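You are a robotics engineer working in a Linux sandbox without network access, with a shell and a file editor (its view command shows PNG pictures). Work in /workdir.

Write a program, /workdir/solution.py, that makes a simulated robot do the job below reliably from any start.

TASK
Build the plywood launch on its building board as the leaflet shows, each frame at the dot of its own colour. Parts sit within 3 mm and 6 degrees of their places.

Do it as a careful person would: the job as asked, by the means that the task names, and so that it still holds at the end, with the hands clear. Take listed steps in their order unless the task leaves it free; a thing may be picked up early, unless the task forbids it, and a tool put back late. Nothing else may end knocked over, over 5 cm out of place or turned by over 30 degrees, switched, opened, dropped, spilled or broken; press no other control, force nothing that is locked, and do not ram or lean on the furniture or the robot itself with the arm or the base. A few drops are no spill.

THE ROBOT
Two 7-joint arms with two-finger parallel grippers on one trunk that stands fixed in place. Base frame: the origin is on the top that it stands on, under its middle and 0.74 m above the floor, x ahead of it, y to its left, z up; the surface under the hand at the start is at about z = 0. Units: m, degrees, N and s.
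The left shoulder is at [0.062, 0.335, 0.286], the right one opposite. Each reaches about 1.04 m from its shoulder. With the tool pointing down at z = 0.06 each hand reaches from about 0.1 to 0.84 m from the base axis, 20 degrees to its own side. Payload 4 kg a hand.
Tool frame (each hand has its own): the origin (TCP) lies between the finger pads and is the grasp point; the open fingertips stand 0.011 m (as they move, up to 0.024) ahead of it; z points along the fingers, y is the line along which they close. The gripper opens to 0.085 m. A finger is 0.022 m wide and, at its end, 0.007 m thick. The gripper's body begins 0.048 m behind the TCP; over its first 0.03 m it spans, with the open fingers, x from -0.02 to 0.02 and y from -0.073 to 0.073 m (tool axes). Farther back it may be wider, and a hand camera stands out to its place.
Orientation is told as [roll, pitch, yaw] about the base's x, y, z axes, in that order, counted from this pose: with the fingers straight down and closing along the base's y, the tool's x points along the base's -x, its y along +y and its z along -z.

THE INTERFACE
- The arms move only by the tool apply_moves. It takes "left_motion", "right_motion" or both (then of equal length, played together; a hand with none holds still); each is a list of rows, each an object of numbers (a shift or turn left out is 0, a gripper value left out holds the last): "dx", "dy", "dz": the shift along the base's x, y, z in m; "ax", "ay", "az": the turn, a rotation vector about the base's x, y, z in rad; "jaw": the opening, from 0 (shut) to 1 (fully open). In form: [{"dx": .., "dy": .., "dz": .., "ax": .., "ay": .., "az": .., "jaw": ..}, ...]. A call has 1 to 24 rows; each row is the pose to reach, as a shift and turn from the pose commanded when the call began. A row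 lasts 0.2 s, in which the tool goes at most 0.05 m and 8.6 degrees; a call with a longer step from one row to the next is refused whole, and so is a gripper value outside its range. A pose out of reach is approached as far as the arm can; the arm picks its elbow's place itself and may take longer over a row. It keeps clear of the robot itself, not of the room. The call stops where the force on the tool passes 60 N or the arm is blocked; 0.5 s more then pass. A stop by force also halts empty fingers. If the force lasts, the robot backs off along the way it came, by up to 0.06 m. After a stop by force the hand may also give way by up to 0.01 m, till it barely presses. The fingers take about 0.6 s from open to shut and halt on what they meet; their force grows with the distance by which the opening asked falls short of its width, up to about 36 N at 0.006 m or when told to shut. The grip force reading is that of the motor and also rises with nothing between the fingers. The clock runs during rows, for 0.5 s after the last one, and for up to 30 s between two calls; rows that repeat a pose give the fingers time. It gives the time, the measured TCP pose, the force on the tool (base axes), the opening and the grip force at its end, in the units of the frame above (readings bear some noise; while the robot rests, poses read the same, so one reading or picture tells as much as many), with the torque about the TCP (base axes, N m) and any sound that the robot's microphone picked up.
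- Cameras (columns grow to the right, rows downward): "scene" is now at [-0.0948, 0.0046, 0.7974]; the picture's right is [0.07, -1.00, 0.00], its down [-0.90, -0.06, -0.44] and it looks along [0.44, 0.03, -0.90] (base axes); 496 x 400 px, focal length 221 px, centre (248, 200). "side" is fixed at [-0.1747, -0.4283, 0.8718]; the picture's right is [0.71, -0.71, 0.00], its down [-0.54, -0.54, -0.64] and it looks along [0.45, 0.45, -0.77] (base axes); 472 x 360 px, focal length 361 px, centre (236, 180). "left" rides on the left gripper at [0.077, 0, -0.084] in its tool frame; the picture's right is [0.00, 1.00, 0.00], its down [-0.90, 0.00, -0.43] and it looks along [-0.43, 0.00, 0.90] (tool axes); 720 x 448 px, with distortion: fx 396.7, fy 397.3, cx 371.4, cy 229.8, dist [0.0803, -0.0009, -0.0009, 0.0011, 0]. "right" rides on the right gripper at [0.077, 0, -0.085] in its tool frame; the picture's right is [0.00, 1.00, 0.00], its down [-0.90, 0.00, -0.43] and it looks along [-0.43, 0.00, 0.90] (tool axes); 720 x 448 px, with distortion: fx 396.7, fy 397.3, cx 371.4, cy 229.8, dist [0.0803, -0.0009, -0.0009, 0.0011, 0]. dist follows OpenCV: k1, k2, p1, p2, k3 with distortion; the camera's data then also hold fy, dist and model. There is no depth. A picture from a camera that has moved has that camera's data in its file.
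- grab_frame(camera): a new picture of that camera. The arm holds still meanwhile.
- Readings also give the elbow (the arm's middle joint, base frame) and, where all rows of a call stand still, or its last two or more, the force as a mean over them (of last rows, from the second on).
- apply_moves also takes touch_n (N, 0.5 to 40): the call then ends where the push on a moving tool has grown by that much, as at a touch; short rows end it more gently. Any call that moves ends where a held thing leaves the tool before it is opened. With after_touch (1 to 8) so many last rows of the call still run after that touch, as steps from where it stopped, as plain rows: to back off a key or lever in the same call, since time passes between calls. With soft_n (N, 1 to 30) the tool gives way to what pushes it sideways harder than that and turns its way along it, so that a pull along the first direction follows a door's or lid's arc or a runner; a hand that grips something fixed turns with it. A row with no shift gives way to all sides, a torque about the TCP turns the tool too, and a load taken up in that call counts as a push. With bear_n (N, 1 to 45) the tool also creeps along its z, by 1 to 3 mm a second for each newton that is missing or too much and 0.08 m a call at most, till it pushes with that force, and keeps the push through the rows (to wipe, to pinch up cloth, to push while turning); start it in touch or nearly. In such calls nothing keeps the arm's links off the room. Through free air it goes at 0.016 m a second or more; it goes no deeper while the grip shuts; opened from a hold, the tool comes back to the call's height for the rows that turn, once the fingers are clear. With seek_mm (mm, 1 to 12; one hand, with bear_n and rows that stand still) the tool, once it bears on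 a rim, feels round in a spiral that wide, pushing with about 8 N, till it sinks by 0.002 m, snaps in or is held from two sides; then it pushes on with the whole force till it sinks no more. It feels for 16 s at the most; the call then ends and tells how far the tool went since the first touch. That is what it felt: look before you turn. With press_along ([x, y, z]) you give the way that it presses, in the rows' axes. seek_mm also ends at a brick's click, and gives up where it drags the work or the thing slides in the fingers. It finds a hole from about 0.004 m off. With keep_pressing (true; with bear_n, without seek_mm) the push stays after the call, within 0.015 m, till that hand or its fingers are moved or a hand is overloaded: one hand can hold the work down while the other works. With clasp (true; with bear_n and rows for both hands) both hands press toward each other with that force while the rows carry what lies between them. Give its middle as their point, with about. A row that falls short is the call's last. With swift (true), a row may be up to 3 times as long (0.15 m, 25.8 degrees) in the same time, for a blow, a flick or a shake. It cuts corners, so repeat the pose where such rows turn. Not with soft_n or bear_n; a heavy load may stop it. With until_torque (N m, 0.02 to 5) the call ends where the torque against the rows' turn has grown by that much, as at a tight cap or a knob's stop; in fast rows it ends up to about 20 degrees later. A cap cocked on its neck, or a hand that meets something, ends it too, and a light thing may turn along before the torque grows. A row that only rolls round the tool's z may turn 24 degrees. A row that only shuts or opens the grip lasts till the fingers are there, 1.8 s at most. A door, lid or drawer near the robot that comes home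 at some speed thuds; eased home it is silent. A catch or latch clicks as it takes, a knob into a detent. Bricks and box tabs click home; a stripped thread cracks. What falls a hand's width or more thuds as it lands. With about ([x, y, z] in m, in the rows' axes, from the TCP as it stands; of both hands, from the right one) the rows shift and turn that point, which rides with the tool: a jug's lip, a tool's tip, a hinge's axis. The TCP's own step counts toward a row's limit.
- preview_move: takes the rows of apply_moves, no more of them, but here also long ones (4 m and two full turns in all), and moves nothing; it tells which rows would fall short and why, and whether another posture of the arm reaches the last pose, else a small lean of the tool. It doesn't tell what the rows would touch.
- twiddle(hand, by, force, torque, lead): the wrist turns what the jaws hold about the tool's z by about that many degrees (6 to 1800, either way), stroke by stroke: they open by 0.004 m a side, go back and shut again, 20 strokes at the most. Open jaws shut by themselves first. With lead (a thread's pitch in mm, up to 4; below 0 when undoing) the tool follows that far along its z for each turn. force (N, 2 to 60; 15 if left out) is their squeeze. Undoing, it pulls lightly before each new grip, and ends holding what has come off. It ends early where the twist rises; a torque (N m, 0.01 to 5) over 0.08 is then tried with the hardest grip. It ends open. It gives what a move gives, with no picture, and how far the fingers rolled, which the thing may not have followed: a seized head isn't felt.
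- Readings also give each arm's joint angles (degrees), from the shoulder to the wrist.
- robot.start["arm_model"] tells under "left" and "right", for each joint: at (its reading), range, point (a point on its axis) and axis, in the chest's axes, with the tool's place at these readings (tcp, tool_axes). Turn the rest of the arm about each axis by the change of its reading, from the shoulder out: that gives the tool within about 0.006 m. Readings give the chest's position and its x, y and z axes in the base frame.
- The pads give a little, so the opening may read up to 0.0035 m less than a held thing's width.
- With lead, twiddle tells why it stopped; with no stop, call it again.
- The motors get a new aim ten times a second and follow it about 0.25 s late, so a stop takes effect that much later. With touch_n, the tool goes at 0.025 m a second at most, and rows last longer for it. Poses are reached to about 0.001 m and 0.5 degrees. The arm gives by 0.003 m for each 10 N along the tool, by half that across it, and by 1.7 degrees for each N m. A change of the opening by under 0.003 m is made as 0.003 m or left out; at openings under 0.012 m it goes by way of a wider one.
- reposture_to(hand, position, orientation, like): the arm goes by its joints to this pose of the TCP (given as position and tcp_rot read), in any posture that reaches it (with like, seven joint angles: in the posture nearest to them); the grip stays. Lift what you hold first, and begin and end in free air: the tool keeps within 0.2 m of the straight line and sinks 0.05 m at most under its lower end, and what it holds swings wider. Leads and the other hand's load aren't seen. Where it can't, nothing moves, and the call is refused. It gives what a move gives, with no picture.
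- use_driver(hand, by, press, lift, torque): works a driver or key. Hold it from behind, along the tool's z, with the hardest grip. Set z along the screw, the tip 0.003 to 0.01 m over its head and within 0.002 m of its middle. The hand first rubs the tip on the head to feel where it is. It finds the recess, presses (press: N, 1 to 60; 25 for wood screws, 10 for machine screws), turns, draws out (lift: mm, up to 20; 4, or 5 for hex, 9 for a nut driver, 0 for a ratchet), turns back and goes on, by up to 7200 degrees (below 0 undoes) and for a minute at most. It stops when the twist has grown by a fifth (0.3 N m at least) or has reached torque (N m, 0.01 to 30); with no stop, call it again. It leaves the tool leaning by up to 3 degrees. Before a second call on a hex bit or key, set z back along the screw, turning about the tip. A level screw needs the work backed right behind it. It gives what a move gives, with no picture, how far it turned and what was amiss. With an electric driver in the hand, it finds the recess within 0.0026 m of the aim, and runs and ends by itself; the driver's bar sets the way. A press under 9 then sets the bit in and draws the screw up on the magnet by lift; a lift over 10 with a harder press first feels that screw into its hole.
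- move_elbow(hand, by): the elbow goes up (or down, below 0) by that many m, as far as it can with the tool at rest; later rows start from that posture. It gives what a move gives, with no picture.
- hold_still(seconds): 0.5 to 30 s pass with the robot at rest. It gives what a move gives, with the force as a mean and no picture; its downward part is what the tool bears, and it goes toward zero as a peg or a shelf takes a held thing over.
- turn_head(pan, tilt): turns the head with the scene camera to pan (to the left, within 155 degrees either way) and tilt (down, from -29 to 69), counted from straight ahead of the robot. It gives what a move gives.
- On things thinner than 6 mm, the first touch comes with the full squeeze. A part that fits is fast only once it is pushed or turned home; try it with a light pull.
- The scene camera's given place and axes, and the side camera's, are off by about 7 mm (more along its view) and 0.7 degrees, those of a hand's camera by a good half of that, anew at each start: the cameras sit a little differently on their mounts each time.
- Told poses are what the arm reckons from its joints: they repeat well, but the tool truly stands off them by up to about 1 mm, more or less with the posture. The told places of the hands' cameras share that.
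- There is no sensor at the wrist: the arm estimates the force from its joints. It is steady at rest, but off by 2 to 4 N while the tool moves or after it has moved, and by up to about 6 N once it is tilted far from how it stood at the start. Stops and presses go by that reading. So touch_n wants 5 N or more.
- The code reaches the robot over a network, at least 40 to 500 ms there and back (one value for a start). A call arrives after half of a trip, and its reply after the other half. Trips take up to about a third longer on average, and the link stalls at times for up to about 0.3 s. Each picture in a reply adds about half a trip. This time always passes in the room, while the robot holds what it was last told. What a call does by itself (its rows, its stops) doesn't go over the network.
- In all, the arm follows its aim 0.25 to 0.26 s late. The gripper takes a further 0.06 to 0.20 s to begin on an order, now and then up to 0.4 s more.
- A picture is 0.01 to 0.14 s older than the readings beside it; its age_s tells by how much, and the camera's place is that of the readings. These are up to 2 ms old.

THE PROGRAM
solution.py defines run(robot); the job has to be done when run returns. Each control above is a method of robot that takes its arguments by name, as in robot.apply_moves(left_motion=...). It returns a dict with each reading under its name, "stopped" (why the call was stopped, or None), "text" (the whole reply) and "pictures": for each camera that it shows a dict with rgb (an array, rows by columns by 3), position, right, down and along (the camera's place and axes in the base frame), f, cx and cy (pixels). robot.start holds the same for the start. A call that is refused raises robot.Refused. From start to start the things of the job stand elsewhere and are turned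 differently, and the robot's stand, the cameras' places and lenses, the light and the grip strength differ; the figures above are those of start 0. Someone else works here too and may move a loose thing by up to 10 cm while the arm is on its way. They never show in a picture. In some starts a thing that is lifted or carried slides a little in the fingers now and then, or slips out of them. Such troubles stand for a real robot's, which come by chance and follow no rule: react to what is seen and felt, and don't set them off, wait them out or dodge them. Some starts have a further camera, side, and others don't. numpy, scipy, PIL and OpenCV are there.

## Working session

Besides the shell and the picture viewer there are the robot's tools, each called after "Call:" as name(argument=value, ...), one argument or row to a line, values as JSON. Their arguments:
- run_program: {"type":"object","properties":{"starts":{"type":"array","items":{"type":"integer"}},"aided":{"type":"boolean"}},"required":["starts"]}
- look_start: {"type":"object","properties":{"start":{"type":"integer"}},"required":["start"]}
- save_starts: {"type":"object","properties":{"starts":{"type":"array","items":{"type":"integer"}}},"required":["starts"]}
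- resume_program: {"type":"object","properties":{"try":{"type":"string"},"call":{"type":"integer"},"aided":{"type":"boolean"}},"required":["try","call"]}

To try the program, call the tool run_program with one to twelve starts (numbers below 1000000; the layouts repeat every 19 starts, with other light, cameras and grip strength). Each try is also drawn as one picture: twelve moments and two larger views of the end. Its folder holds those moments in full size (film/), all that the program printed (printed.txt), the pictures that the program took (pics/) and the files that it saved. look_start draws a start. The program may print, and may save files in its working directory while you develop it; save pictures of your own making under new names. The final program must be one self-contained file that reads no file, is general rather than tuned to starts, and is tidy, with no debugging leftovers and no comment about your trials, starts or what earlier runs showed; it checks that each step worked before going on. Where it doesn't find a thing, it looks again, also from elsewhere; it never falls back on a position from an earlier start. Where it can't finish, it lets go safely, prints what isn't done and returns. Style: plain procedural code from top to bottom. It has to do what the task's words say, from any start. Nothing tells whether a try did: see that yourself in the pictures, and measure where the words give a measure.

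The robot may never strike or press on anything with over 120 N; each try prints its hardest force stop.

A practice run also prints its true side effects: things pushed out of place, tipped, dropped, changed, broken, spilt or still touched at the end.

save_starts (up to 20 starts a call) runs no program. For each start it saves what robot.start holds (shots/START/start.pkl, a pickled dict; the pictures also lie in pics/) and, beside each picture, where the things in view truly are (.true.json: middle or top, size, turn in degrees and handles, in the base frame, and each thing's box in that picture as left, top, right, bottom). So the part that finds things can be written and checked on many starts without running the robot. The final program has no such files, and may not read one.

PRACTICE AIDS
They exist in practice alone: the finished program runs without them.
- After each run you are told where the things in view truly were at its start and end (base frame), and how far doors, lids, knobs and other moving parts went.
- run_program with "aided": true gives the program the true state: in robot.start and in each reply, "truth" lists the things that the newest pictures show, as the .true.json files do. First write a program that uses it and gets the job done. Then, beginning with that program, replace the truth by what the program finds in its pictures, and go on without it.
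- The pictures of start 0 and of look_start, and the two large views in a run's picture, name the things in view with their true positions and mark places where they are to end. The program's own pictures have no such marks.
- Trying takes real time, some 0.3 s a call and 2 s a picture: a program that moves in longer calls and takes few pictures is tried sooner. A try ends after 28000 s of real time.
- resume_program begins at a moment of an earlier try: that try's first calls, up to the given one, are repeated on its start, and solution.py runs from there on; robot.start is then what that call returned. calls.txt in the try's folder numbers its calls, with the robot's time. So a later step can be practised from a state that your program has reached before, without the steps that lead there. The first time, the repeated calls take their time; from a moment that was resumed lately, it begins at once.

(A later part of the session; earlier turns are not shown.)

```bash
cd /workdir && cat p8_pick.py
```

```text
# ---------------------------------------------------------------- choosing a grip

HOVER = 0.06


def usual_grips(kind):
    """(Cost, the tool's pose in the part's frame, width) of the best ways to grip a part that stands upright."""
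    for x, y, z, yaw, width, cost in GRIPS[kind]:
        for turned in range(0, 360, 30) if yaw is None else (yaw, yaw + 180):
            for lean in (0, 15, -15, 30, -30, 45, -45):
                sine = np.sin(np.radians(lean))
                tip = shift(x * MM, y * MM, z * MM + 0.011 * abs(sine)) @ turn("z", turned) @ shift(-0.008 * sine)
                yield cost, tip @ turn("y", lean) @ TOOL_DOWN @ shift(z=-fingertip(width * MM)), width * MM


def pinch_grips(kind, axis, low, high, taper=0.01):
    """The same for the ways to pinch a pair of faces, from any side; those that the pads cover well cost least."""
    skin, k, width = SHAPES[kind]["skin"], "xyz".index(axis), (high - low) * MM
    one, two = [skin[abs(skin[:, k] / MM - level) < 0.51 * taper] for level in (low + taper / 2, high - taper / 2)]
    if width > FULL_OPENING - 0.0079 or not len(two):
        return
    contact = one[cdist(np.delete(one, k, 1), np.delete(two, k, 1)).min(1) < 0.0035]
    across = pose(np.eye(3)[k] * (low + high) / 2 * MM) @ (turn("z", 90), np.eye(4), turn("x", 90))[k]
    spins = [turn("z", spin) for spin in range(0, 180, 30 if FITS[kind][0] == 0 and axis == "y" else 180)]
    for T in [across @ turn("y", angle) @ turn("z", flip) for angle in range(0, 360, 15) for flip in (0, 180)]:
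        u, _, v = carry(inv(T), contact).T
        lever = carry(inv(T), skin.mean(0))[[0, 2]]
        for offset in np.linspace(u.min() - 0.006, u.max() + 0.006, 11):
            strip = 0.011 - abs(u - offset)
            for tip in v[strip > 0].min(initial=1) + np.array([2.4, 3.3, 4.2, 6, 9, 14]) * MM:
                inside = np.minimum(strip, tip - v)
                if 0.002 < inside.max() and tip < 1:
                    covered = np.c_[u, v][inside > 0]
                    cost = 2 + 0.012 / inside.max() + 0.01 / (length(np.ptp(covered, axis=0)) + 0.002) + 20 * length(covered.mean(0) - lever)
                    for spin in spins:
                        yield cost, spin @ T @ shift(offset, 0, tip - fingertip(width)), width


@functools.cache
def grips_of(kind):
    grips = list(usual_grips(kind)) + [grip for faces in PINCHES[kind] for grip in pinch_grips(kind, *faces)]
    return [np.array(column) for column in zip(*grips)]


def ranked_grips(kind, T, steepest, shuffle):
    """(Cost, grip, width) of the grips that come down on a part at this pose, cheapest first, the pinches somewhat shuffled."""
    costs, grips, widths = grips_of(kind)
    leans = 180 - tilt(T @ grips)
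    order = np.argsort(costs + leans / 30 + (costs > 2) * np.random.default_rng(0).uniform(0, shuffle, len(costs)))
    for k in order[leans[order] < steepest]:
        if bench_room(T @ grips[k], widths[k]) > 0.0012 and hand_room(grips[k], widths[k], SHAPES[kind]["skin"], 0) > -0.4 * MM:
            yield costs[k] + leans[k] / 30, grips[k], widths[k]


def jaw_room(tool, width, points):
    """The opening at which the fingers best pass a part of this width, and what its lack of room costs."""
    best, shut = (np.inf, None), hand_room(tool, width, points)
    for gap in (0.008, 0.0055, 0.004, 0.0025):
        if shut > 0.0012 and 0.005 / gap - 0.625 < best[0]:
            wide = min(width + 2 * gap, FULL_OPENING)
            room = min(hand_room(tool, wide, points), shut)
            if room > 0.0012:
                best = min(best, (500 * max(0.005 - room, 0) + 0.005 / gap - 0.625, wide))
    return best[::-1]


def cloud_near(T, thing):
    """Points of all other things near a part at this pose. The board and the racks are lowered, as fingertips may graze them."""
    points = np.r_[cloud(cell["fixtures"]) - 0.002 * UP, cloud(known_things(thing))]
    return points[length(points - T[:3, 3]) < 0.26]


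def seat_of(thing):
    """Where a part is to go, as the part under it stands."""
    for host in cell["things"]:
        if host["kind"] == FITS[thing["kind"]][3] and host["home"]:
            return host["pose"] @ inv(host["seat"]) @ thing["seat"]
    return cell["board"] @ thing["seat"]


def plan_seat(hand, thing, in_hand, width):
    """The best way to put a part that is held so in its place: (cost, the part's pose, the opening to let go, posture)."""
    period, lean, best = FITS[thing["kind"]][0], 180 - tilt(in_hand), (np.inf, None, None, None)
    if lean > 55:
        return best
    seat, points = seat_of(thing), cloud_near(seat_of(thing), thing)
    for yaw in range(0, 360, period or 30):
        tool = seat @ turn("z", yaw) @ inv(in_hand)
        wide, cost = jaw_room(tool, width, points)
        cost += lean / 30
        if period == 0:  # The other hand's camera is to see a small, round part between the fingers.
            cost += 2 * (unit(shoulder(other(hand)) * [1, 1, 0] - seat[:3, 3]) @ tool[:3, 1]) ** 2
        if cost < best[0]:
            angles, strain = best_posture(hand, [shift(z=HOVER) @ tool, tool], load_with(wide, thing["kind"], in_hand), alone(hand))
            if cost + strain < best[0]:
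                best = (cost + strain, seat @ turn("z", yaw), wide, angles)
    return best


def seating_grips(thing):
    """(Cost, grip, width) of a choice of the grips that have room where the part is fitted."""
    seat, points, grips = seat_of(thing), cloud_near(seat_of(thing), thing), []
    for cost, grip, width in ranked_grips(thing["kind"], seat, 50, 4):
        tight = min(jaw_room(seat @ turn("z", yaw) @ grip, width, points)[1] for yaw in range(0, 360, FITS[thing["kind"]][0] or 180))
        if tight < np.inf:
            grips.append((cost + tight + (180 - tilt(grip)) / 30, grip, width))
        if len(grips) == 300:
            break
    return sorted(grips, key=lambda grip: grip[0])


def partners(grips, first, first_width, needed=0.003):
    """(Cost, grip, width) of those of the grips with which a second hand can come in and the first can then leave."""
    wider = 2 * HANDOVER_GAP
    for cost, grip, width in grips:
        stages = [(first, first_width, grip @ shift(z=-back), width + wider) for back in (0, 0.025, 0.06)]
        stages += [(grip, width, first @ shift(z=-back), first_width + wider) for back in (0, 0.025, 0.06)]
        room = 0.008
        for a, a_width, b, b_width in stages + [(*stage[2:], *stage[:2]) for stage in stages]:
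            if room > needed:
                room = hand_room(a, a_width, carry(b, hand_edges(round(b_width, 4))), room)
        if room > needed:
            yield cost + 400 * (0.008 - room), grip, width


def can_stand(kind, grip, width):
    """Whether a part that is gripped so can be stood upright on the mat."""
    return kind not in ("keel", "mast") and not kind.endswith("frame") and tilt(grip) > 130 and bench_room(grip, width) > 0.0012


def way_to(tool):
    """The tool's poses on the way in to a grip and up from it."""
    return [tool @ shift(z=-0.08), tool, shift(z=HOVER) @ tool, shift(z=HOVER + 0.03) @ tool]


def plan_grip(thing, to_seat):
    """The cost and the best (hand, grip, width, opening) to take a part; if to_seat, counting the way on to its place."""
    kind, points, best, spare = thing["kind"], cloud_near(thing["pose"], thing), (np.inf, None), 60
    second_grips = functools.cache(lambda: seating_grips(thing))
    _, usual, across = next(usual_grips(kind))
    has_place = functools.cache(lambda hand: bool(plan_aside(hand, kind, inv(usual), across, np.eye(4))))

    def onward(hand, grip, width, limit):
        if not to_seat:
            return 10 * (not can_stand(kind, grip, width)) + 10 * (not has_place(hand))
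        straight = plan_seat(hand, thing, inv(grip), width)[0]
        if straight < np.inf or limit < 6:
            return straight
        return 9 if can_stand(kind, grip, width) else 6 + next(partners(second_grips(), grip, width), [24])[0]

    for cost, grip, width in ranked_grips(kind, thing["pose"], 60, 2):
        if cost + 0.3 > best[0] or spare < 0:
            break
        tool = thing["pose"] @ grip
        wide, tight = jaw_room(tool, width, points)
        for hand in HANDS:
            total = cost + tight + thing["failed"].count((hand, round(heading(tool) / 30))) * 3
            if total < best[0]:
                total += best_posture(hand, way_to(tool), load_with(wide), alone(hand))[1]
            if total < best[0]:
                total += onward(hand, grip, width, best[0] - total)
                spare -= 1 if best[0] < 25 else 0.2
            if total < best[0]:
                best = (total, (hand, grip, width, wide))
    if best[1]:  # DEV
        note("grip", kind, best[1][0], "cost %.1f" % best[0], brief(best[1][1] @ TOOL_DOWN), "w %.1f %.1f" % (best[1][2] / MM, best[1][3] / MM))  # DEV
    return best


# ---------------------------------------------------------------- sliding a part into the open

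def slides(thing):
    """(Cost, shift) of the ways that a lying part can slide; those that leave it on level ground with room about it cost least."""
    heights, own = relief(obstacles(thing), 0.002, 0), carry(thing["pose"], SHAPES[thing["kind"]]["skin"])
    about = np.concatenate([own[::len(own) // 60] + carry(turn("z", yaw), (gap, 0, 0)) for yaw in range(0, 360, 45) for gap in (0.008, 0.018)])
    sunk = (own[:, 2] < heights(own) - 0.002).sum()
    for yaw in range(0, 360, 20):
        for distance in np.arange(0.005, 0.11, 0.005):
            way = carry(turn("z", yaw), (distance, 0, 0))
            if (own[:, 2] < heights(own + way) - 0.002).sum() > 1.2 * sunk + 2:
                break
            walls = np.minimum(to_furniture(about + way), np.minimum(*[to_robot(about + way, hand, alone(hand)) for hand in HANDS]))
            rise = heights(about + way) - np.median(heights(own + way))
            if distance > 0.008:
                yield 30 * np.mean((rise > 0.002) + 0.2 * (rise < -0.002) + np.clip(1 - walls / 0.12, 0, 2) / 2) + 10 * distance, way


def fingertip_poses(thing):
    """(Cost, pose) of the shut hand with its fingertips on top of a lying part."""
    own = carry(thing["pose"], SHAPES[thing["kind"]]["skin"])
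    for point in [own.mean(0)] + list(own[::len(own) // 12]):
        for yaw, lean in itertools.product(range(0, 360, 45), (0, 25, -25, 45, -45)):
            tool = upright(point, yaw, lean) @ shift(z=-fingertip(0) - 0.06)
            for _ in range(8):
                tool = tool @ shift(z=hand_room(tool, 0, own, 0.03))
            tips = carry(tool, (0, 0, fingertip(0)))
            if length(own - tips).min() < 0.008:
                yield 60 * length((tips - own.mean(0))[:2]) + abs(lean) / 20, tool


def plan_slide(thing):
    """The hand, its pose, its posture and the shift that best bring a part into the open; somewhat shuffled from try to try."""
    points, random = cloud(obstacles(thing)), np.random.default_rng(len(thing["failed"]))
    tools = [(cost, tool) for cost, tool in fingertip_poses(thing) if hand_room(tool, 0, points) > 0.001]
    options = [(cost + more + random.uniform(0, 2), way, tool) for cost, way in slides(thing) for more, tool in tools]
    for _, way, tool in sorted(options, key=lambda option: option[0])[:1500]:
        path = [tool @ shift(z=-0.06), tool, pose(way / 2) @ tool, pose(way) @ tool, pose(way) @ tool @ shift(z=-0.06)]
        if all(hand_room(T, 0, points) > 0.001 for T in path):
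            for hand in HANDS:
                angles = best_posture(hand, path, load_with(0), alone(hand))[0]
                if angles is not None:
                    return hand, tool, angles, way
    return None


def slide(thing, hand, tool, angles, way):
    """Presses lightly on a part with the shut fingers and draws it along."""
    note("shove", thing["kind"], hand, brief(inv(cell["board"]) @ tool @ TOOL_DOWN), np.round(cell["board"][:3, :3].T @ way * 1e3))  # DEV
    park(other(hand))
    set_opening(hand, 0)
    travel(hand, tool @ shift(z=-0.06), angles)
    move_freely(hand, tool @ shift(z=-0.006))
    thing["failed"].append(None)
    lose_track(thing, pose(way) @ thing["pose"], True)
    move(hand, tool @ shift(z=0.004), 0.001, touch_n=5)
    note("  touched", cell["reading"]["stopped"], brief(inv(tool) @ tool_pose(hand)), cell["reading"][hand + "_wrist_force"])  # DEV
    move(hand, pose(way) @ tool_pose(hand), 0.005, bear_n=5, press_along=[0, 0, -1])
    note("  slid", cell["reading"]["stopped"], brief(inv(pose(way) @ tool) @ tool_pose(hand)), cell["reading"][hand + "_wrist_force"])  # DEV
    move_freely(hand, tool_pose(hand) @ shift(z=-0.06))


# ---------------------------------------------------------------- taking a part

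def look_closely(hand, thing, views, part):
    """Adds a picture and gives the part's pose, fitted anew; it is Trouble if the part isn't where it was."""
    kind, screens, ranges = thing["kind"], obstacles(thing), part * thing["leeway"]
    views.append(take_picture(hand))
    T, share = settle(kind, thing["pose"], views[-1:], screens, ranges)
    note("close", kind, round(share, 2), brief(inv(thing["pose"]) @ T), true_error(kind, T))  # DEV
    keep(views[-1], [(SHAPES[kind], T)], "close " + kind)  # DEV
    if share < 0.4:
        lose_track(thing, thing["pose"], thing["fallen"])
        raise Trouble(f"the {kind} isn't where it was")
    thing["pose"] = settle(kind, T, views, screens, ranges / 3)[0] if len(views) > 1 else T
    return thing["pose"]


def take(hand, kind, grip, width, wide, look):
    """Brings the open fingers in about a part, whose pose look() measures on the way, and shuts them on it."""
    depth = fingertip(width) - carry(inv(grip), SHAPES[kind]["points"])[:, 2].min()
    move_freely(hand, look(np.array([0.7, 1, 0.5, 1, 0.5, 1])) @ grip @ shift(z=-min(depth + 0.012, 0.05)))
    tool = look(0.4) @ grip
    move_freely(hand, tool @ shift(z=-min(depth + 0.004, 0.045)))
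    move(hand, tool, 0.005, touch_n=8)
    note("down", cell["reading"]["stopped"], brief(inv(tool) @ tool_pose(hand)), cell["reading"][hand + "_wrist_force"])  # DEV
    if difference(tool_pose(hand), tool)[0] > 0.0025:
        raise Trouble(f"the fingers met something on the way to the {kind}")
    set_opening(hand, 0)
    note("shut", cell["reading"][hand + "_opening"], cell["reading"][hand + "_gripper_force"], cell["reading"][hand + "_wrist_force"])  # DEV
    if not holds(hand, width):
        set_opening(hand, wide)
        raise Trouble(f"the fingers missed the {kind}")


def pick(thing, to_seat=True):
    """Takes a part and lifts it clear; gives the hand that holds it."""
    cost, choice = plan_grip(thing, to_seat)
    sliding = plan_slide(thing) if cost > 25 or force_slide(thing) else None
    if sliding:
        slide(thing, *sliding)
        raise Trouble(f"the {thing['kind']} lay badly and was slid along")
    if choice is None:
        lose_track(thing, thing["pose"], True)
        raise Trouble(f"no hand can get at the {thing['kind']}")
    hand, grip, width, wide = choice
    park(other(hand))
    tool, views = thing["pose"] @ grip, list(thing["views"])
    thing["failed"].append((hand, round(heading(tool) / 30)))
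    set_opening(hand, wide)
    travel(hand, tool @ shift(z=-0.08), best_posture(hand, way_to(tool), load_with(wide))[0])
    try:
        take(hand, thing["kind"], grip, width, wide, lambda part: look_closely(hand, thing, views, part))
    except Trouble:
        move(hand, tool_pose(hand) @ shift(z=min(-0.08 - (inv(tool) @ tool_pose(hand))[2, 3], 0)))
        if thing["pose"] is not None:
            lose_track(thing, thing["pose"], True)
        raise
    thing.update({"width": width, "in hand": inv(grip), "pose": None})
    cell["held"][hand] = thing
    tool = tool_pose(hand)
    move(hand, shift(z=0.024) @ tool, 0.008)
    move_freely(hand, shift(z=HOVER) @ tool)
    thing["failed"].pop()
    return hand


def fit_in_hand(hand, views, leeway):
    """Sets right how the part lies in the hand; tells whether the views show it there."""
    thing, tool = cell["held"][hand], tool_pose(hand)
    model, pads = SHAPES[thing["kind"]], tool @ shift(z=fingertip(thing["width"]) - 0.008)

    def place(x):
        return pads @ nudge(x) @ inv(pads) @ tool @ thing["in hand"]

    swing = leeway / max(length(carry(inv(pads) @ held_pose(hand), model["points"])).max(), 0.04)
    x, share, count = fit([(view, model, place) for view in views], [leeway, 0.0015, leeway, 0.012, swing, 0.012],
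                          [leeway, 0.002, leeway, 0, swing, 0], obstacles())
    note("  held", np.round(x * 1e3, 1), round(share, 2), count, true_error(thing["kind"], place(x)))  # DEV
    for view in views:  # DEV
        keep(view, built() + [(model, place(x))], "held " + thing["kind"])  # DEV
    if share > 0.4:
        thing["in hand"] = inv(tool) @ place(x)
    return share > 0.4


def both_views():
    """A picture by each hand, in which the other hand may hide things."""
    views = [take_picture(hand) for hand in HANDS]
    for hand, view in zip(HANDS, views):
        view["screens"].append((hand_shape(opening(other(hand)), 15), tool_pose(other(hand))))
    return views


# ---------------------------------------------------------------- passing a part from hand to hand

HANDOVER_GAP = 0.005
HANDOVER_BACK = 0.13


def plan_meeting(hand, grip, width):
    """Where the hands best meet, low over the bench: the part's pose and the postures of the holding and the taking arm."""
    thing, taker, random = cell["held"][hand], other(hand), np.random.default_rng(0)
    grips = {hand: inv(thing["in hand"]), taker: grip}
    left, right = grips["left"][:3, 2], grips["right"][:3, 2]
    facing = Rotation.align_vectors([(0, -1, 0), -UP], unit(np.array([left - right, left + right])), weights=[10, 1])[0]
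    loads, heights, best = {hand: load_of(hand), taker: load_with(width + 2 * HANDOVER_GAP)}, skyline(), (np.inf,)
    for _ in range(80):
        turned = Rotation.from_rotvec(random.normal(0, [0.3, 0.6, 0.4]) * random.uniform(0.3, 1.3)) * facing
        place = np.array([random.uniform(0.3, 0.46), random.uniform(-0.3, 0.2), 0])
        T = pose(place, turned.as_matrix()) @ pose(-grip[:3, 3])
        riders = np.concatenate([carry(T @ grips[h] @ shift(z=-back), loads[h]) for h in HANDS for back in (0, HANDOVER_BACK)])
        for rise in (0.04, 0.08):
            goal = shift(z=(heights(riders) - riders[:, 2]).max() + rise) @ T
            cost = 8 * (goal @ grip)[2, 3] + 10 * heights(place)
            if cost + 0.6 < best[0] and to_furniture(riders + (goal - T)[:3, 3]).min() > 0.02:
                first, strain = best_posture(hand, [goal @ grips[hand], goal @ grips[hand] @ shift(z=-HANDOVER_BACK)], loads[hand], alone(hand))
                if cost + strain < best[0]:
                    second, more = best_posture(taker, [goal @ grip @ shift(z=-HANDOVER_BACK), goal @ grip], np.array([[0, 0, -0.2]]), [first])
                    if cost + strain + more < best[0] and arm_room(taker, second[None], loads[taker], [first])[0] > 0.01:
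                        best = (cost + strain + more, goal, first, second)
    return best[1:]


def hand_over(hand):
    """Passes the held part to the other hand, in a grip with which that one can fit it; tells whether there is such a grip."""
    thing, taker = cell["held"][hand], other(hand)
    options = itertools.islice(partners(seating_grips(thing), inv(thing["in hand"]), thing["width"]), 30)
    options = [(cost + plan_seat(taker, thing, inv(grip), width)[0], grip, width) for cost, grip, width in options]
    for cost, grip, width in sorted(options, key=lambda option: option[0])[:8]:
        meeting = plan_meeting(hand, grip, width) if cost < np.inf else ()
        if meeting:
            break
    else:
        return False

    def look(part):
        views = both_views()
        if not fit_in_hand(hand, views, 0.005 * np.max(part)) and not fit_in_hand(hand, views, 0.015):
            raise Trouble(f"the {thing['kind']} wasn't seen in the hand")
        if not any(partners([(0, grip, width)], inv(thing["in hand"]), thing["width"], 0.001)):
            raise Trouble(f"the {thing['kind']} has slid out of the other hand's reach")
        return held_pose(hand)

    T, first, second = meeting
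    note("meet", "%.1f" % cost, brief(grip @ TOOL_DOWN), width, brief(inv(cell["board"]) @ T), np.round(first), np.round(second))  # DEV
    wide, start, leaving = width + 2 * HANDOVER_GAP, T @ grip @ shift(z=-HANDOVER_BACK), taker
    park(taker)
    set_opening(taker, wide)
    travel(hand, T @ inv(thing["in hand"]), first)
    travel(taker, start, second)
    try:
        move_freely(taker, start @ shift(z=HANDOVER_BACK - 0.08))
        take(taker, thing["kind"], grip, width, wide, look)
        in_hand, loose, leaving = inv(tool_pose(taker)) @ held_pose(hand), thing["width"] + 2 * HANDOVER_GAP, hand
        thing.update({"width": width, "in hand": in_hand})
        cell["held"] = {taker: thing}
        set_opening(hand, loose)
    finally:
        move(leaving, tool_pose(leaving) @ shift(z=-0.03), 0.008)
        move(leaving, tool_pose(leaving) @ shift(z=-0.1 if leaving == hand else -0.04))
    park(hand)
    return True


# ---------------------------------------------------------------- putting a part aside

def over_board(thing):
    points = carry(inv(cell["board"]) @ thing["pose"], SHAPES[thing["kind"]]["points"])
    return (to_box(points, np.array([-0.03, -0.058, 0]), np.array([0.3, 0.058, 0.2])) < 0).any()


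def free_places(kind, rest):
    """(Cost, pose) at which a part, resting so, would be on the bare mat, those with room about them and in good reach first."""
    board, taken = cell["board"], np.ones((300, 300), np.uint8)
    taken[tuple((carry(inv(board), cloud(obstacles()))[:, :2] / 0.005 + 150).astype(int).clip(0, 299).T)] = 0
    room = cv2.distanceTransform(cv2.erode(taken, np.ones((2, 2))), cv2.DIST_L2, 5) * 0.005
    places = np.array([shift(x, y) @ turn("z", yaw) @ rest for x in np.arange(-0.36, 0.49, 0.03)
                       for y in np.arange(-0.15, 0.34, 0.03) for yaw in range(0, 360, 45)])
    points = part_points(kind, np.eye(4), 60) @ places[:, :3, :3].transpose(0, 2, 1) + places[:, None, :3, 3]
    spare = room[tuple(np.moveaxis((points[..., :2] / 0.005 + 150).astype(int).clip(0, 299), -1, 0))]
    points, places = carry(board, points), board @ places
    spare = functools.reduce(np.minimum, [spare, to_furniture(points) - 0.02] + [to_robot(points, hand) - 0.03 for hand in HANDS]).min(1)
    stretch = np.min([abs(length((points.mean(1) - shoulder(hand))[:, :2]) - 0.36) for hand in HANDS], 0)
    costs = 60 * np.maximum(0.05 - spare, 0) + 5 * stretch
    return [(costs[k], places[k]) for k in np.argsort(costs) if spare[k] > 0.012]


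def plan_aside(hand, kind, in_hand, width, rest):
    """The best place on the mat for a part that is held so: its pose there, the opening to let go, and the arm's posture."""
    points, best, places = cloud(obstacles()), (np.inf,), free_places(kind, rest)
    places = [(cost + 2 * length((T - tool_pose(hand))[:3, 3]), T) for cost, T in places if length(T[:3, 3] - shoulder(hand)) < 0.8]
    for cost, T in sorted(places, key=lambda place: place[0])[:500]:
        if cost + 0.5 < best[0]:
            tool = T @ inv(in_hand)
            wide, tight = jaw_room(tool, width, points)
            angles, strain = best_posture(hand, [shift(z=HOVER) @ tool, tool], load_with(width, kind, in_hand), alone(hand))
            if cost + tight + strain < best[0]:
                best = (cost + tight + strain, T, wide, angles)
    return best[1:]


def put_aside(hand):
    """Puts the held part on a free piece of the mat: upright where the grip allows, else as it hangs."""
    thing = cell["held"][hand]
    kind, in_hand, width = thing["kind"], thing["in hand"], thing["width"]
    park(other(hand))
    stood = can_stand(kind, inv(in_hand), width) and plan_aside(hand, kind, in_hand, width, np.eye(4))
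    place = stood or plan_aside(hand, kind, in_hand, width, shift(z=load_of(hand)[:, 2].max()) @ TOOL_DOWN @ in_hand)
    if not place:
        raise Trouble(f"there is no free place for the {kind}")
    T, wide, angles = place
    tool = T @ inv(in_hand)
    note("aside", kind, brief(inv(cell["board"]) @ T))  # DEV
    travel(hand, shift(z=HOVER) @ tool, angles)
    move_freely(hand, shift(z=0.012) @ tool)
    move(hand, shift(z=-0.005) @ tool, 0.001, touch_n=5)
    note("set down", cell["reading"]["stopped"], brief(inv(tool) @ tool_pose(hand)), cell["reading"][hand + "_wrist_force"])  # DEV
    note_pose(thing, T, leeway(kind))
    if thing["fallen"] or not stood:
        lose_track(thing, T, True)
    let_go(hand, wide)


def let_go(hand, wide):
    """Opens the fingers and takes the hand up."""
    del cell["held"][hand]
    set_opening(hand, wide)
    move_freely(hand, shift(z=HOVER) @ tool_pose(hand), 0.008)
```

```bash
cd /workdir && cat p9_place.py p2b_parts.py
```

```text
# ---------------------------------------------------------------- fitting a part

def built():
    """The board and the parts that are in their places, as (shape, pose)."""
    return [(SHAPES["board"], cell["board"])] + [(SHAPES[thing["kind"]], thing["pose"]) for thing in cell["things"] if thing["home"]]


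def watch(hand):
    """Brings the other hand to where its camera sees, from the side, the hovering part and its place below."""
    model, watcher, tool = SHAPES[cell["held"][hand]["kind"]], other(hand), shift(z=-HOVER) @ tool_pose(hand)
    T = tool @ cell["held"][hand]["in hand"]
    point = carry(T, model["points"].mean(0)) + 0.008 * UP
    screens, points = built() + [(hand_shape(opening(hand), 15), tool)], cloud(obstacles() + [(model, T), (model, held_pose(hand))])
    rivals = [joints(hand), reach(hand, [joints(hand)], tool)[0][0]]
    set_opening(watcher, FULL_OPENING)
    load, heights, options, ranked = load_of(watcher), skyline(), [], []
    for yaw in range(0, 360, 15):
        for distance, lean in ((0.23, -30), (0.27, -25), (0.32, -20)):
            goal = looking_at(point, distance, yaw, lean)
            eye = carry(goal @ CAMERA_MOUNT, (0, 0, 0))
            seen = 1 - hidden(eye, carry(T, model["points"][::5]), screens).mean()
            options.append((15 * distance + 2 * abs(unit(eye - point) @ tool[:3, 0]) - 2 * np.log(seen + 0.02), goal))
    for cost, goal in sorted(options, key=lambda option: option[0]):
        if (len(ranked) < 3 or cost + 0.4 < min(option[0] for option in ranked)) and to_robot(carry(goal, load), watcher, rivals).min() > 0.03:
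            angles, strain = best_posture(watcher, [goal], load, rivals, 0.03)
            if angles is not None and hand_room(goal, FULL_OPENING, points) > 0.025:
                ranked.append((cost + strain + 3 * (not way_is_clear(watcher, joints(watcher), angles, load, heights)), goal, angles))
    for cost, goal, angles in sorted(ranked, key=lambda option: option[0]):
        try:
            note("watch", brief(inv(cell["board"]) @ goal @ TOOL_DOWN), "%.1f" % cost)  # DEV
            return travel(watcher, goal, angles)
        except Blocked as trouble:
            note(trouble)  # DEV
            continue
    raise Trouble("the other hand has no place to watch from")


def boat_views(thing, T):
    """A picture by each hand, with the cameras' poses set right by what they show of the board and the boat."""
    views, boat, about = both_views(), merged(built()), pose(T[:3, 3])
    for view in views:
        x, share, count = fit([(view, boat, lambda x: about @ nudge(x) @ inv(about))], [0.0015] * 3 + [0.004] * 3,
                              [0.003, 0.003, 0.0015, 0, 0, 0], [(SHAPES[thing["kind"]], T)])
        view["pose"] = about @ inv(nudge(x)) @ inv(about) @ view["pose"]
        note("  view", view["camera"], np.round(x * 1e3, 1), round(share, 2), count)  # DEV
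    for host in cell["things"]:
        if host["kind"] == FITS[thing["kind"]][3]:
            host["pose"] = refit(host, views, [(SHAPES[thing["kind"]], T)], 0)[0]
    return views


def refit(thing, views, screens, ranges):
    """The pose of a part that stands on the boat, fitted anew, and the share of its edges that the views show."""
    def place(x):
        return thing["pose"] @ nudge(x)

    spreads = [0.001, 0.001, 0.001, 0.01, 0.01, 0.02 if FITS[thing["kind"]][0] else 1e-6]
    x, share, _ = fit([(view, SHAPES[thing["kind"]], place) for view in views], spreads,
                      [ranges] * 3 + [0] * 3 if ranges else None, obstacles(thing) + screens)
    return place(x), share


def measure(hand, leeway):
    """Sets right how the part lies in the hand, from new pictures; tells whether they show it there."""
    return fit_in_hand(hand, boat_views(cell["held"][hand], held_pose(hand)), leeway)


def aim(hand, seat):
    """The tool's pose that puts the held part at the seat."""
    thing, T = cell["held"][hand], held_pose(hand)
    if FITS[thing["kind"]][0] == 0:
        seat = seat @ turn("z", heading(inv(seat) @ T))
    return seat @ inv(thing["in hand"])


def sits_home(thing):
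    """Whether a part's pose is that of its place."""
    off, period = inv(seat_of(thing)) @ thing["pose"], FITS[thing["kind"]][0]
    twist = abs((heading(off) + period / 2) % period - period / 2) if period else 0
    return length(off[:3, 3]) < 0.0026 and max(tilt(off), twist) < 5


def insert(hand):
    """Fits the held part in its place, lets go, and checks that it sits there."""
    thing = cell["held"][hand]
    kind, (_, clear, entry, _) = thing["kind"], FITS[thing["kind"]]
    _, seat, wide, angles = plan_seat(hand, thing, thing["in hand"], thing["width"])
    if seat is None:
        raise Trouble(f"the {kind} needs another grip")
    turned = inv(seat_of(thing)) @ seat
    travel(hand, shift(z=HOVER) @ seat @ inv(thing["in hand"]), angles)
    watch(hand)
    for attempt in range(4):
        if not measure(hand, 0.005) and not measure(hand, 0.015):
            raise Trouble(f"the {kind} wasn't seen in the hand")
        move_freely(hand, shift(z=(clear + 10) * MM) @ aim(hand, seat_of(thing) @ turned), 0.02)
        for _ in range(3):
            move_exactly(hand, shift(z=(entry + 3) * MM) @ aim(hand, seat_of(thing) @ turned))
            measure(hand, 0.002)
            miss = six_of(inv(aim(hand, seat_of(thing) @ turned) @ thing["in hand"]) @ held_pose(hand))
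            note(" miss", np.round(miss * 1e3, 1))  # DEV
            if length(miss[:2]) < 0.001 and length(miss[3:]) < 0.015:
                break
        move_exactly(hand, shift(z=(entry + 2) * MM) @ aim(hand, seat_of(thing) @ turned))
        goal = aim(hand, seat_of(thing) @ turned)
        move(hand, shift(z=-0.003) @ goal, 0.002, touch_n=10)
        note(" in", cell["reading"]["stopped"], brief(inv(goal @ thing["in hand"]) @ held_pose(hand)), cell["reading"][hand + "_wrist_force"])  # DEV
        measure(hand, 0.002)
        gap = (inv(seat_of(thing)) @ held_pose(hand))[2, 3]
        note(" gap %.1f" % (gap * 1e3))  # DEV
        if gap < np.clip(0.3 * entry, 2, 4) * MM:
            break
        move_freely(hand, shift(z=HOVER - gap) @ tool_pose(hand), 0.01)
    else:
        raise Trouble(f"the {kind} didn't go home")
    note_pose(thing, held_pose(hand), leeway(kind))
    let_go(hand, wide)
    views = boat_views(thing, thing["pose"])
    thing["pose"], share = refit(thing, views, [], 0.002)
    note(" done", kind, brief(inv(cell["board"] @ thing["seat"]) @ thing["pose"]), round(share, 2), true_error(kind, thing["pose"]))  # DEV
    for view in views:  # DEV
        keep(view, built() + [(SHAPES[kind], thing["pose"])], "done " + kind)  # DEV
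    thing["home"] = share > 0.5 and sits_home(thing)
    if not thing["home"]:
        lose_track(thing, thing["pose"], True)
        raise Trouble(f"the {kind} doesn't seem to sit in its place")
    park(other(hand))


# ---------------------------------------------------------------- the job

def build(thing):
    """One try at one part."""
    for hand in list(cell["held"]):
        put_aside(hand)
    for loose in cell["things"]:
        if loose["pose"] is None and (loose is thing or loose["last"] is not None):
            look_for(loose)
        if loose is not thing and not loose["home"] and loose["pose"] is not None and over_board(loose):
            put_aside(pick(loose, to_seat=False))
    thing["home"] = sits_home(thing)
    if thing["home"]:
        return
    if thing["kind"] == "wheelhouse" and thing["bow"] < 3:
        note_bow(thing, views_of(carry(thing["pose"], middle_of(SHAPES["wheelhouse"])), 0.25, (-15, 0, 15), 2))
    hand = pick(thing)
    maybe_drop(hand)  # DEV
    if plan_seat(hand, thing, thing["in hand"], thing["width"])[1] is None and hand_over(hand):
        hand = other(hand)
    insert(hand)


def attempt(times, step, *arguments):
    """Runs a step till it works out, so many times at most; tells whether it did."""
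    for _ in range(times):
        try:
            step(*arguments)
            return True
        except Trouble as trouble:
            print(trouble)
            note("TROUBLE", trouble)  # DEV
    return False


def clear_hands():
    for hand in list(cell["held"]):
        put_aside(hand)
    for hand in HANDS:
        park(hand)


def run(robot):
    cell.update(robot=robot, start=robot.start, reading=robot.start, mount={}, mat={}, held={}, parked={}, fixtures=[], leaflets=[],
                things=[{"kind": kind, "seat": shift(x * MM, y * MM, z * MM), "pose": None, "last": None, "home": False,
                         "fallen": False, "failed": []} for kind, x, y, z in BUILD])
    try:  # DEV
        if resumed() or attempt(2, survey):
            for thing in cell["things"]:
                checkpoint(thing)  # DEV
                if not thing["home"] and not attempt(DEV.get("tries", 8), build, thing) and not skip(thing):
                    break
            attempt(2, clear_hands)
        missing = [thing["kind"] for thing in cell["things"] if not thing["home"]]
        print("Not fitted: " + ", ".join(missing) if missing else "The launch is built.")
    except Enough:  # DEV
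        pass  # DEV
    finally:  # DEV
        finish()  # DEV


# ---------------------------------------------------------------- the kit
# The boat's frame: x to the bow from the red station, y to port, z up from the bench.
# A part's own frame lies the same way, with its origin under its middle.

STATIONS = {"red": 0, "orange": 50, "yellow": 100, "green": 150, "blue": 200, "purple": 247}
FRAME_WIDTHS = {"red": 70, "orange": 85.2, "yellow": 98.2, "green": 92, "blue": 77, "purple": 46}


def board_shape():
    items = [prism([box(-39.7, 309.7, -64.8, 64.8)], 0, 12)]
    items += [prism([ring(9.8, x, -51.35)], 12.05, 12.05) for x in STATIONS.values()]
    items += [prism([box(x - 0.87, x + 0.87, -39.1, 57.2)], 12.05, 12.05) for x in STATIONS.values()]
    for x in (25, 175, 224):
        for s in (1, -1):
            items.append(along_x([[(s * 2.2, 12), (s * 10.2, 12), (s * 10.2, 27), (s * 3.7, 27), (s * 2.2, 25.5)]], x - 10, x + 10))
    items.append(along_y([[(-15.4, 12), (-15.4, 25.5), (-16.9, 27), (-23.4, 27), (-23.4, 12)]], -10, 10))
    items.append(along_y([[(260.6, 12), (275, 12), (275, 24), (266.5, 24)]], -10, 10))
    return shape(items, 2.5)


def keel_shape():
    top = []
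    for x in reversed(STATIONS.values()):
        top += [(x + 4.2, 36), (x + 2.2, 34), (x + 2.2, 18), (x - 2.2, 18), (x - 2.2, 34), (x - 4.2, 36)]
    outline = [(-15, 0), (260, 0), (291, 62), (269, 62), (257, 36)] + top + [(-15, 36)]
    return shape([along_y([[(x - 138, z) for x, z in outline]], -2, 2)])


def frame_shape(colour):
    w = FRAME_WIDTHS[colour] / 2
    half = [(0, 18), (2.2, 18), (2.2, 2), (4.2, 0), (0.5 * w, 0), (0.84 * w, 18.3), (w, 46.5), (w, 62)]
    if colour != "purple":
        half += [(26.2, 62), (24.2, 60), (24.2, 52), (19.8, 52), (19.8, 60), (17.8, 62)]
    if colour not in ("orange", "blue"):
        half += [(8, 62), (8, 67.5), (6.5, 69)]
    return shape([along_x([mirrored(half)], -2, 2)] + [along_x([ring(10, 0, 43)], x, x) for x in (-2.05, 2.05)])


def deck_shape(edge, middle, slots, extras):
    outline = [(x - middle, y) for x, y in edge] + [(x - middle, -y) for x, y in reversed(edge)]
    return shape([prism([outline] + [box(x - middle - 2.8, x - middle + 2.8, -8.6, 8.6) for x in slots], 0, 4)] + extras)


def wheelhouse_shape():
    items = [prism([box(-25, 25, -22, 22), box(-22, 22, -19, 19)], 0, 44)]
    items += [along_x([box(y - 5.6, y + 5.6, 24.5, 38)], 25.05, 25.05) for y in (-13.5, 0, 13.5)]
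    items += [along_y([box(x - 6, x + 6, z, 38)], y, y) for y in (-22.05, 22.05) for x, z in ((15, 24.5), (0, 24.5), (-15, 3.5))]
    return shape(items)


def keel_rack_shape():
    return shape([prism([box(-110, 110, -60, 60)], 0, 4)]
                 + [prism([box(x - 8, x + 8, y + s * 2.8, y + s * 6.6)], 4, 22) for x in (-80, 80) for y in (-45, 0, 45) for s in (1, -1)], 2.5)


def frame_rack_shape():
    return shape([prism([box(-74, 74, -94.5, 94.5)], 0, 4)]
                 + [prism([box(x + s * 3.5, x + s * 6.7, y - 22, y + 22)], 4, 14) for x in (-52.5, 0, 52.5) for y in (-65, 65) for s in (1, -1)], 2.5)


SHAPES = {
    "board": board_shape(),
    "keel rack": keel_rack_shape(),
    "frame rack": frame_rack_shape(),
    "mast stand": shape([prism([ring(14)], 0, 4), prism([ring(7)], 4, 22)]),
    "leaflet": shape([prism([box(-210, 210, 0, 305.5)], 0, 0, turn("x", 60.2))], 4),
    "leaflet stand": shape([], unseen=[along_x([[(0, 0), (152, 265), (304, 0)]], -210, 210)]),
    "next kit": shape([prism([box(553, 760, -52, 142)], 0, 15), prism([box(600, 642, 55, 135)], 0, 70),
                       prism([box(566, 658, -50, -14)], 0, 45), prism([box(590, 760, 170, 205)], 0, 20)]
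                      + [prism([box(532, 548, y, y + 85)], 0, 0.2) for y in range(-360, 490, 85)], 6),
    "keel": keel_shape(),
    **{colour + " frame": frame_shape(colour) for colour in STATIONS},
    "saddle": shape([along_x([mirrored([(0, 14), (2.25, 14), (2.25, 2), (4.25, 0), (11.8, 0), (11.8, 22)])], -19.9, 19.9),
                     prism([box(-19.9, 19.9, -11.8, 11.8)], 14, 14)]),
    "stringer": shape([along_y([mirrored([(103, 5), (105.5, 0), (113, 0), (113, 15)])], -2, 2)]),
    "aft deck": deck_shape([(-15, 35), (0, 37.5), (50, 45.6), (100, 52), (124, 52)], 54.5, (0, 100),
                           [prism([box(-12.4, 33.4, -15.9, 15.9)], 4, 17.5), prism([ring(6, 10.5)], 17.5, 31.5),
                            prism([ring(2.5, -39.5, 24)], 4, 15.3), prism([ring(2.5, -39.5, -24)], 4, 15.3)]),
    "fore deck": deck_shape([(126, 52), (150, 50.2), (200, 42.7), (247, 27.2), (293.3, 3)], 209.5, (150, 247),
                            [prism([box(-40.1, 3.1, -18.6, 18.6)], 4, 16.5)]),
    "wheelhouse": wheelhouse_shape(),
    "roof": shape([prism([box(-28.5, 28.5, -25.5, 25.5)], 7, 10), prism([box(-21.5, 21.5, -18.5, 18.5)], 0, 7),
                   prism([ring(7.8), ring(3.3)], 10, 23.5)]),
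    "funnel": shape([prism([ring(12), ring(6.4)], 0, 41.7), prism([ring(12)], 30, 30)]),
    "bollard": shape([prism([ring(6.9)], 12.7, 16), prism([ring(5.85)], 0, 12.7)], 1),
    "mast": shape([prism([ring(4.3)], 70.2, 77.4), prism([ring(2.9)], 0, 70.2)], 1),
}

# The parts in the leaflet's order, with their places (mm).
BUILD = ([("keel", 138, 0, 12)] + [(colour + " frame", x, 0, 12) for colour, x in STATIONS.items()]
         + [("saddle", 75, 0, 34), ("saddle", 125, 0, 34), ("stringer", 100, -22, 59), ("stringer", 100, 22, 59),
            ("aft deck", 54.5, 0, 74), ("fore deck", 209.5, 0, 74), ("funnel", 65, 0, 92), ("wheelhouse", 191, 0, 78),
            ("roof", 191, 0, 115), ("bollard", 15, -24, 78), ("bollard", 15, 24, 78), ("mast", 191, 0, 127)])

# For each part: the turn after which it is the same (0: any), how far (mm) above its place it is clear of the boat and
# how far above it it begins to fit in, and the part that it sits on, where that one has some play.
FITS = {
    "keel": (360, 15, 15, None), **{colour + " frame": (180, 36, 36, None) for colour in STATIONS},
    "saddle": (180, 47, 14, None), "stringer": (180, 15, 15, None), "aft deck": (360, 7, 7, None), "fore deck": (360, 7, 7, None),
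    "funnel": (0, 14, 14, "aft deck"), "wheelhouse": (360, 14, 14, "fore deck"), "roof": (180, 7, 7, "wheelhouse"),
    "bollard": (0, 12, 12, "aft deck"), "mast": (0, 12, 12, "roof"),
}

# Where a part is gripped: the place of the fingertips (mm), the closing line's turn from y (None: any),
# the part's width there (mm), and a cost for the less handy grips.
GRIPS = {
    "keel": [(-13, 0, 22, 0, 4, 0), (37, 0, 22, 0, 4, 1), (-63, 0, 22, 0, 4, 2)],
    **{colour + " frame": [(0, 0, 46, 90, 4, 0), (0, 0, 55, 90, 4, 0.8), (0, 14, 48, 90, 4, 1.5), (0, -14, 48, 90, 4, 1.5)] for colour in STATIONS},
    "saddle": [(0, 0, 8, 0, 23.8, 0), (0, 0, 15, 0, 23.8, 1), (0, 0, 15, 90, 39.8, 1)],
    "stringer": [(x, 0, 7, 0, 4, abs(x) / 40) for x in (25, -25, 0, 50, -50, 75, -75)],
    "aft deck": [(10.5, 0, 6.5, 0, 31.8, 0), (10.5, 0, 6.5, 90, 45.8, 0.5)],
    "fore deck": [(-18.5, 0, 6.5, 0, 37.2, 0), (-18.5, 0, 6.5, 90, 43.2, 0.5)],
    "wheelhouse": [(0, 0, 22, 0, 44, 0), (0, 0, 22, 90, 50, 0.3)],
    "roof": [(0, 0, 12, None, 15.6, 0.3), (0, 0, 3, 0, 51, 0), (0, 0, 3, 90, 57, 0.2)],
    "funnel": [(0, 0, 20, None, 24, 0)],
    "bollard": [(0, 0, 4, None, 14, 0), (0, 0, 9, None, 14, 1.5)],
    "mast": [(0, 0, 62, None, 8.6, 0)],
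}

# Opposite faces by which a part can be pinched however it lies: the axis across them, their places on it (mm)
# and, where they taper, by how much they may fall short of these.
PINCHES = {
    "keel": [("y", -2, 2), ("z", 0, 36)],
    **{colour + " frame": [("x", -2, 2), ("y", -width / 2, width / 2), ("z", 0, 62), ("z", 0, 69)] for colour, width in FRAME_WIDTHS.items()},
    "saddle": [("x", -19.9, 19.9), ("y", -11.8, 11.8), ("z", 0, 22)],
    "stringer": [("y", -2, 2), ("z", 5, 15)],
    "aft deck": [("x", -12.4, 33.4), ("y", -15.9, 15.9), ("y", -38.4, 38.4, 2), ("z", 0, 4), ("z", 0, 17.5)],
    "fore deck": [("x", -40.1, 3.1), ("y", -18.6, 18.6), ("y", -34, 34, 3), ("z", 0, 4), ("z", 0, 16.5)],
    "wheelhouse": [("x", -25, 25), ("y", -22, 22), ("z", 0, 44)],
    "roof": [("x", -28.5, 28.5), ("x", -21.5, 21.5), ("x", -7.8, 7.8), ("y", -25.5, 25.5), ("y", -18.5, 18.5), ("y", -7.8, 7.8), ("z", 0, 10)],
    "funnel": [("y", -12, 12), ("z", 0, 41.7)],
    "bollard": [("y", -6.9, 6.9), ("y", -5.85, 5.85), ("z", 0, 16)],
    "mast": [("y", -4.3, 4.3), ("y", -2.9, 2.9)],
}


# ---------------------------------------------------------------- the hand

TOOL_DOWN = pose(rotation=np.diag([-1.0, 1.0, -1.0]))
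CAMERA_MOUNT = pose((0.077, 0, -0.0845), np.array([[0, -0.90183, -0.43209], [1, 0, 0], [0, -0.43209, 0.90183]]))
FULL_OPENING = 0.085


def fingertip(opening):
    """How far the fingertips stand ahead of the TCP."""
    return np.sqrt(0.05715 ** 2 - (opening / 2 - 0.006) ** 2) - 0.033


def hand_boxes(opening):
    """The hand as boxes (x0, x1, y0, y1, z0, z1) in the tool's frame, in mm; those that its camera can see come first."""
    y, tip = opening / 2 / MM, fingertip(opening) / MM
    finger = [(-11, 11, y, y + 7, tip - 38, tip), (-11, 11, y, y + 13, tip - 40, tip - 6),
              (-14, 14, y, y + 30, tip - 58, tip - 39), (-19.5, 19.5, y - 1, y + 13, -70, tip - 48),
              (-14, 14, y + 13, 60 + y / 3, -80, tip - 56)]
    return np.array(finger + [(a, b, -d, -c, e, f) for a, b, c, d, e, f in finger]
                    + [(-20, 20, -42, 42, -100, -48), (-38, 38, -38, 38, -170, -96), (-56, -32, -20, 20, -124, -81),
                       (38, 98, -22, 22, -130, -81), (30, 80, -46, 46, -175, -128)])


def hand_shape(opening, boxes=10):
    return shape([], unseen=[prism([box(a - 1, b + 1, c - 0.3, d + 0.3)], e, f + 1) for a, b, c, d, e, f in hand_boxes(opening)[:boxes]])


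def hand_corners(opening):
    return hand_boxes(opening)[:, [(x, y, z) for x in (0, 1) for y in (2, 3) for z in (4, 5)]].reshape(-1, 3) * MM


@functools.cache
def hand_edges(opening):
    """Points along the edges of the hand's boxes."""
    pairs = [(a, a + bit) for a in range(8) for bit in (1, 2, 4) if not a & bit]
    return np.concatenate([np.linspace(corners[a], corners[b], int(length(corners[b] - corners[a]) / 0.005) + 2)
                           for corners in hand_corners(opening).reshape(-1, 8, 3) for a, b in pairs])
```

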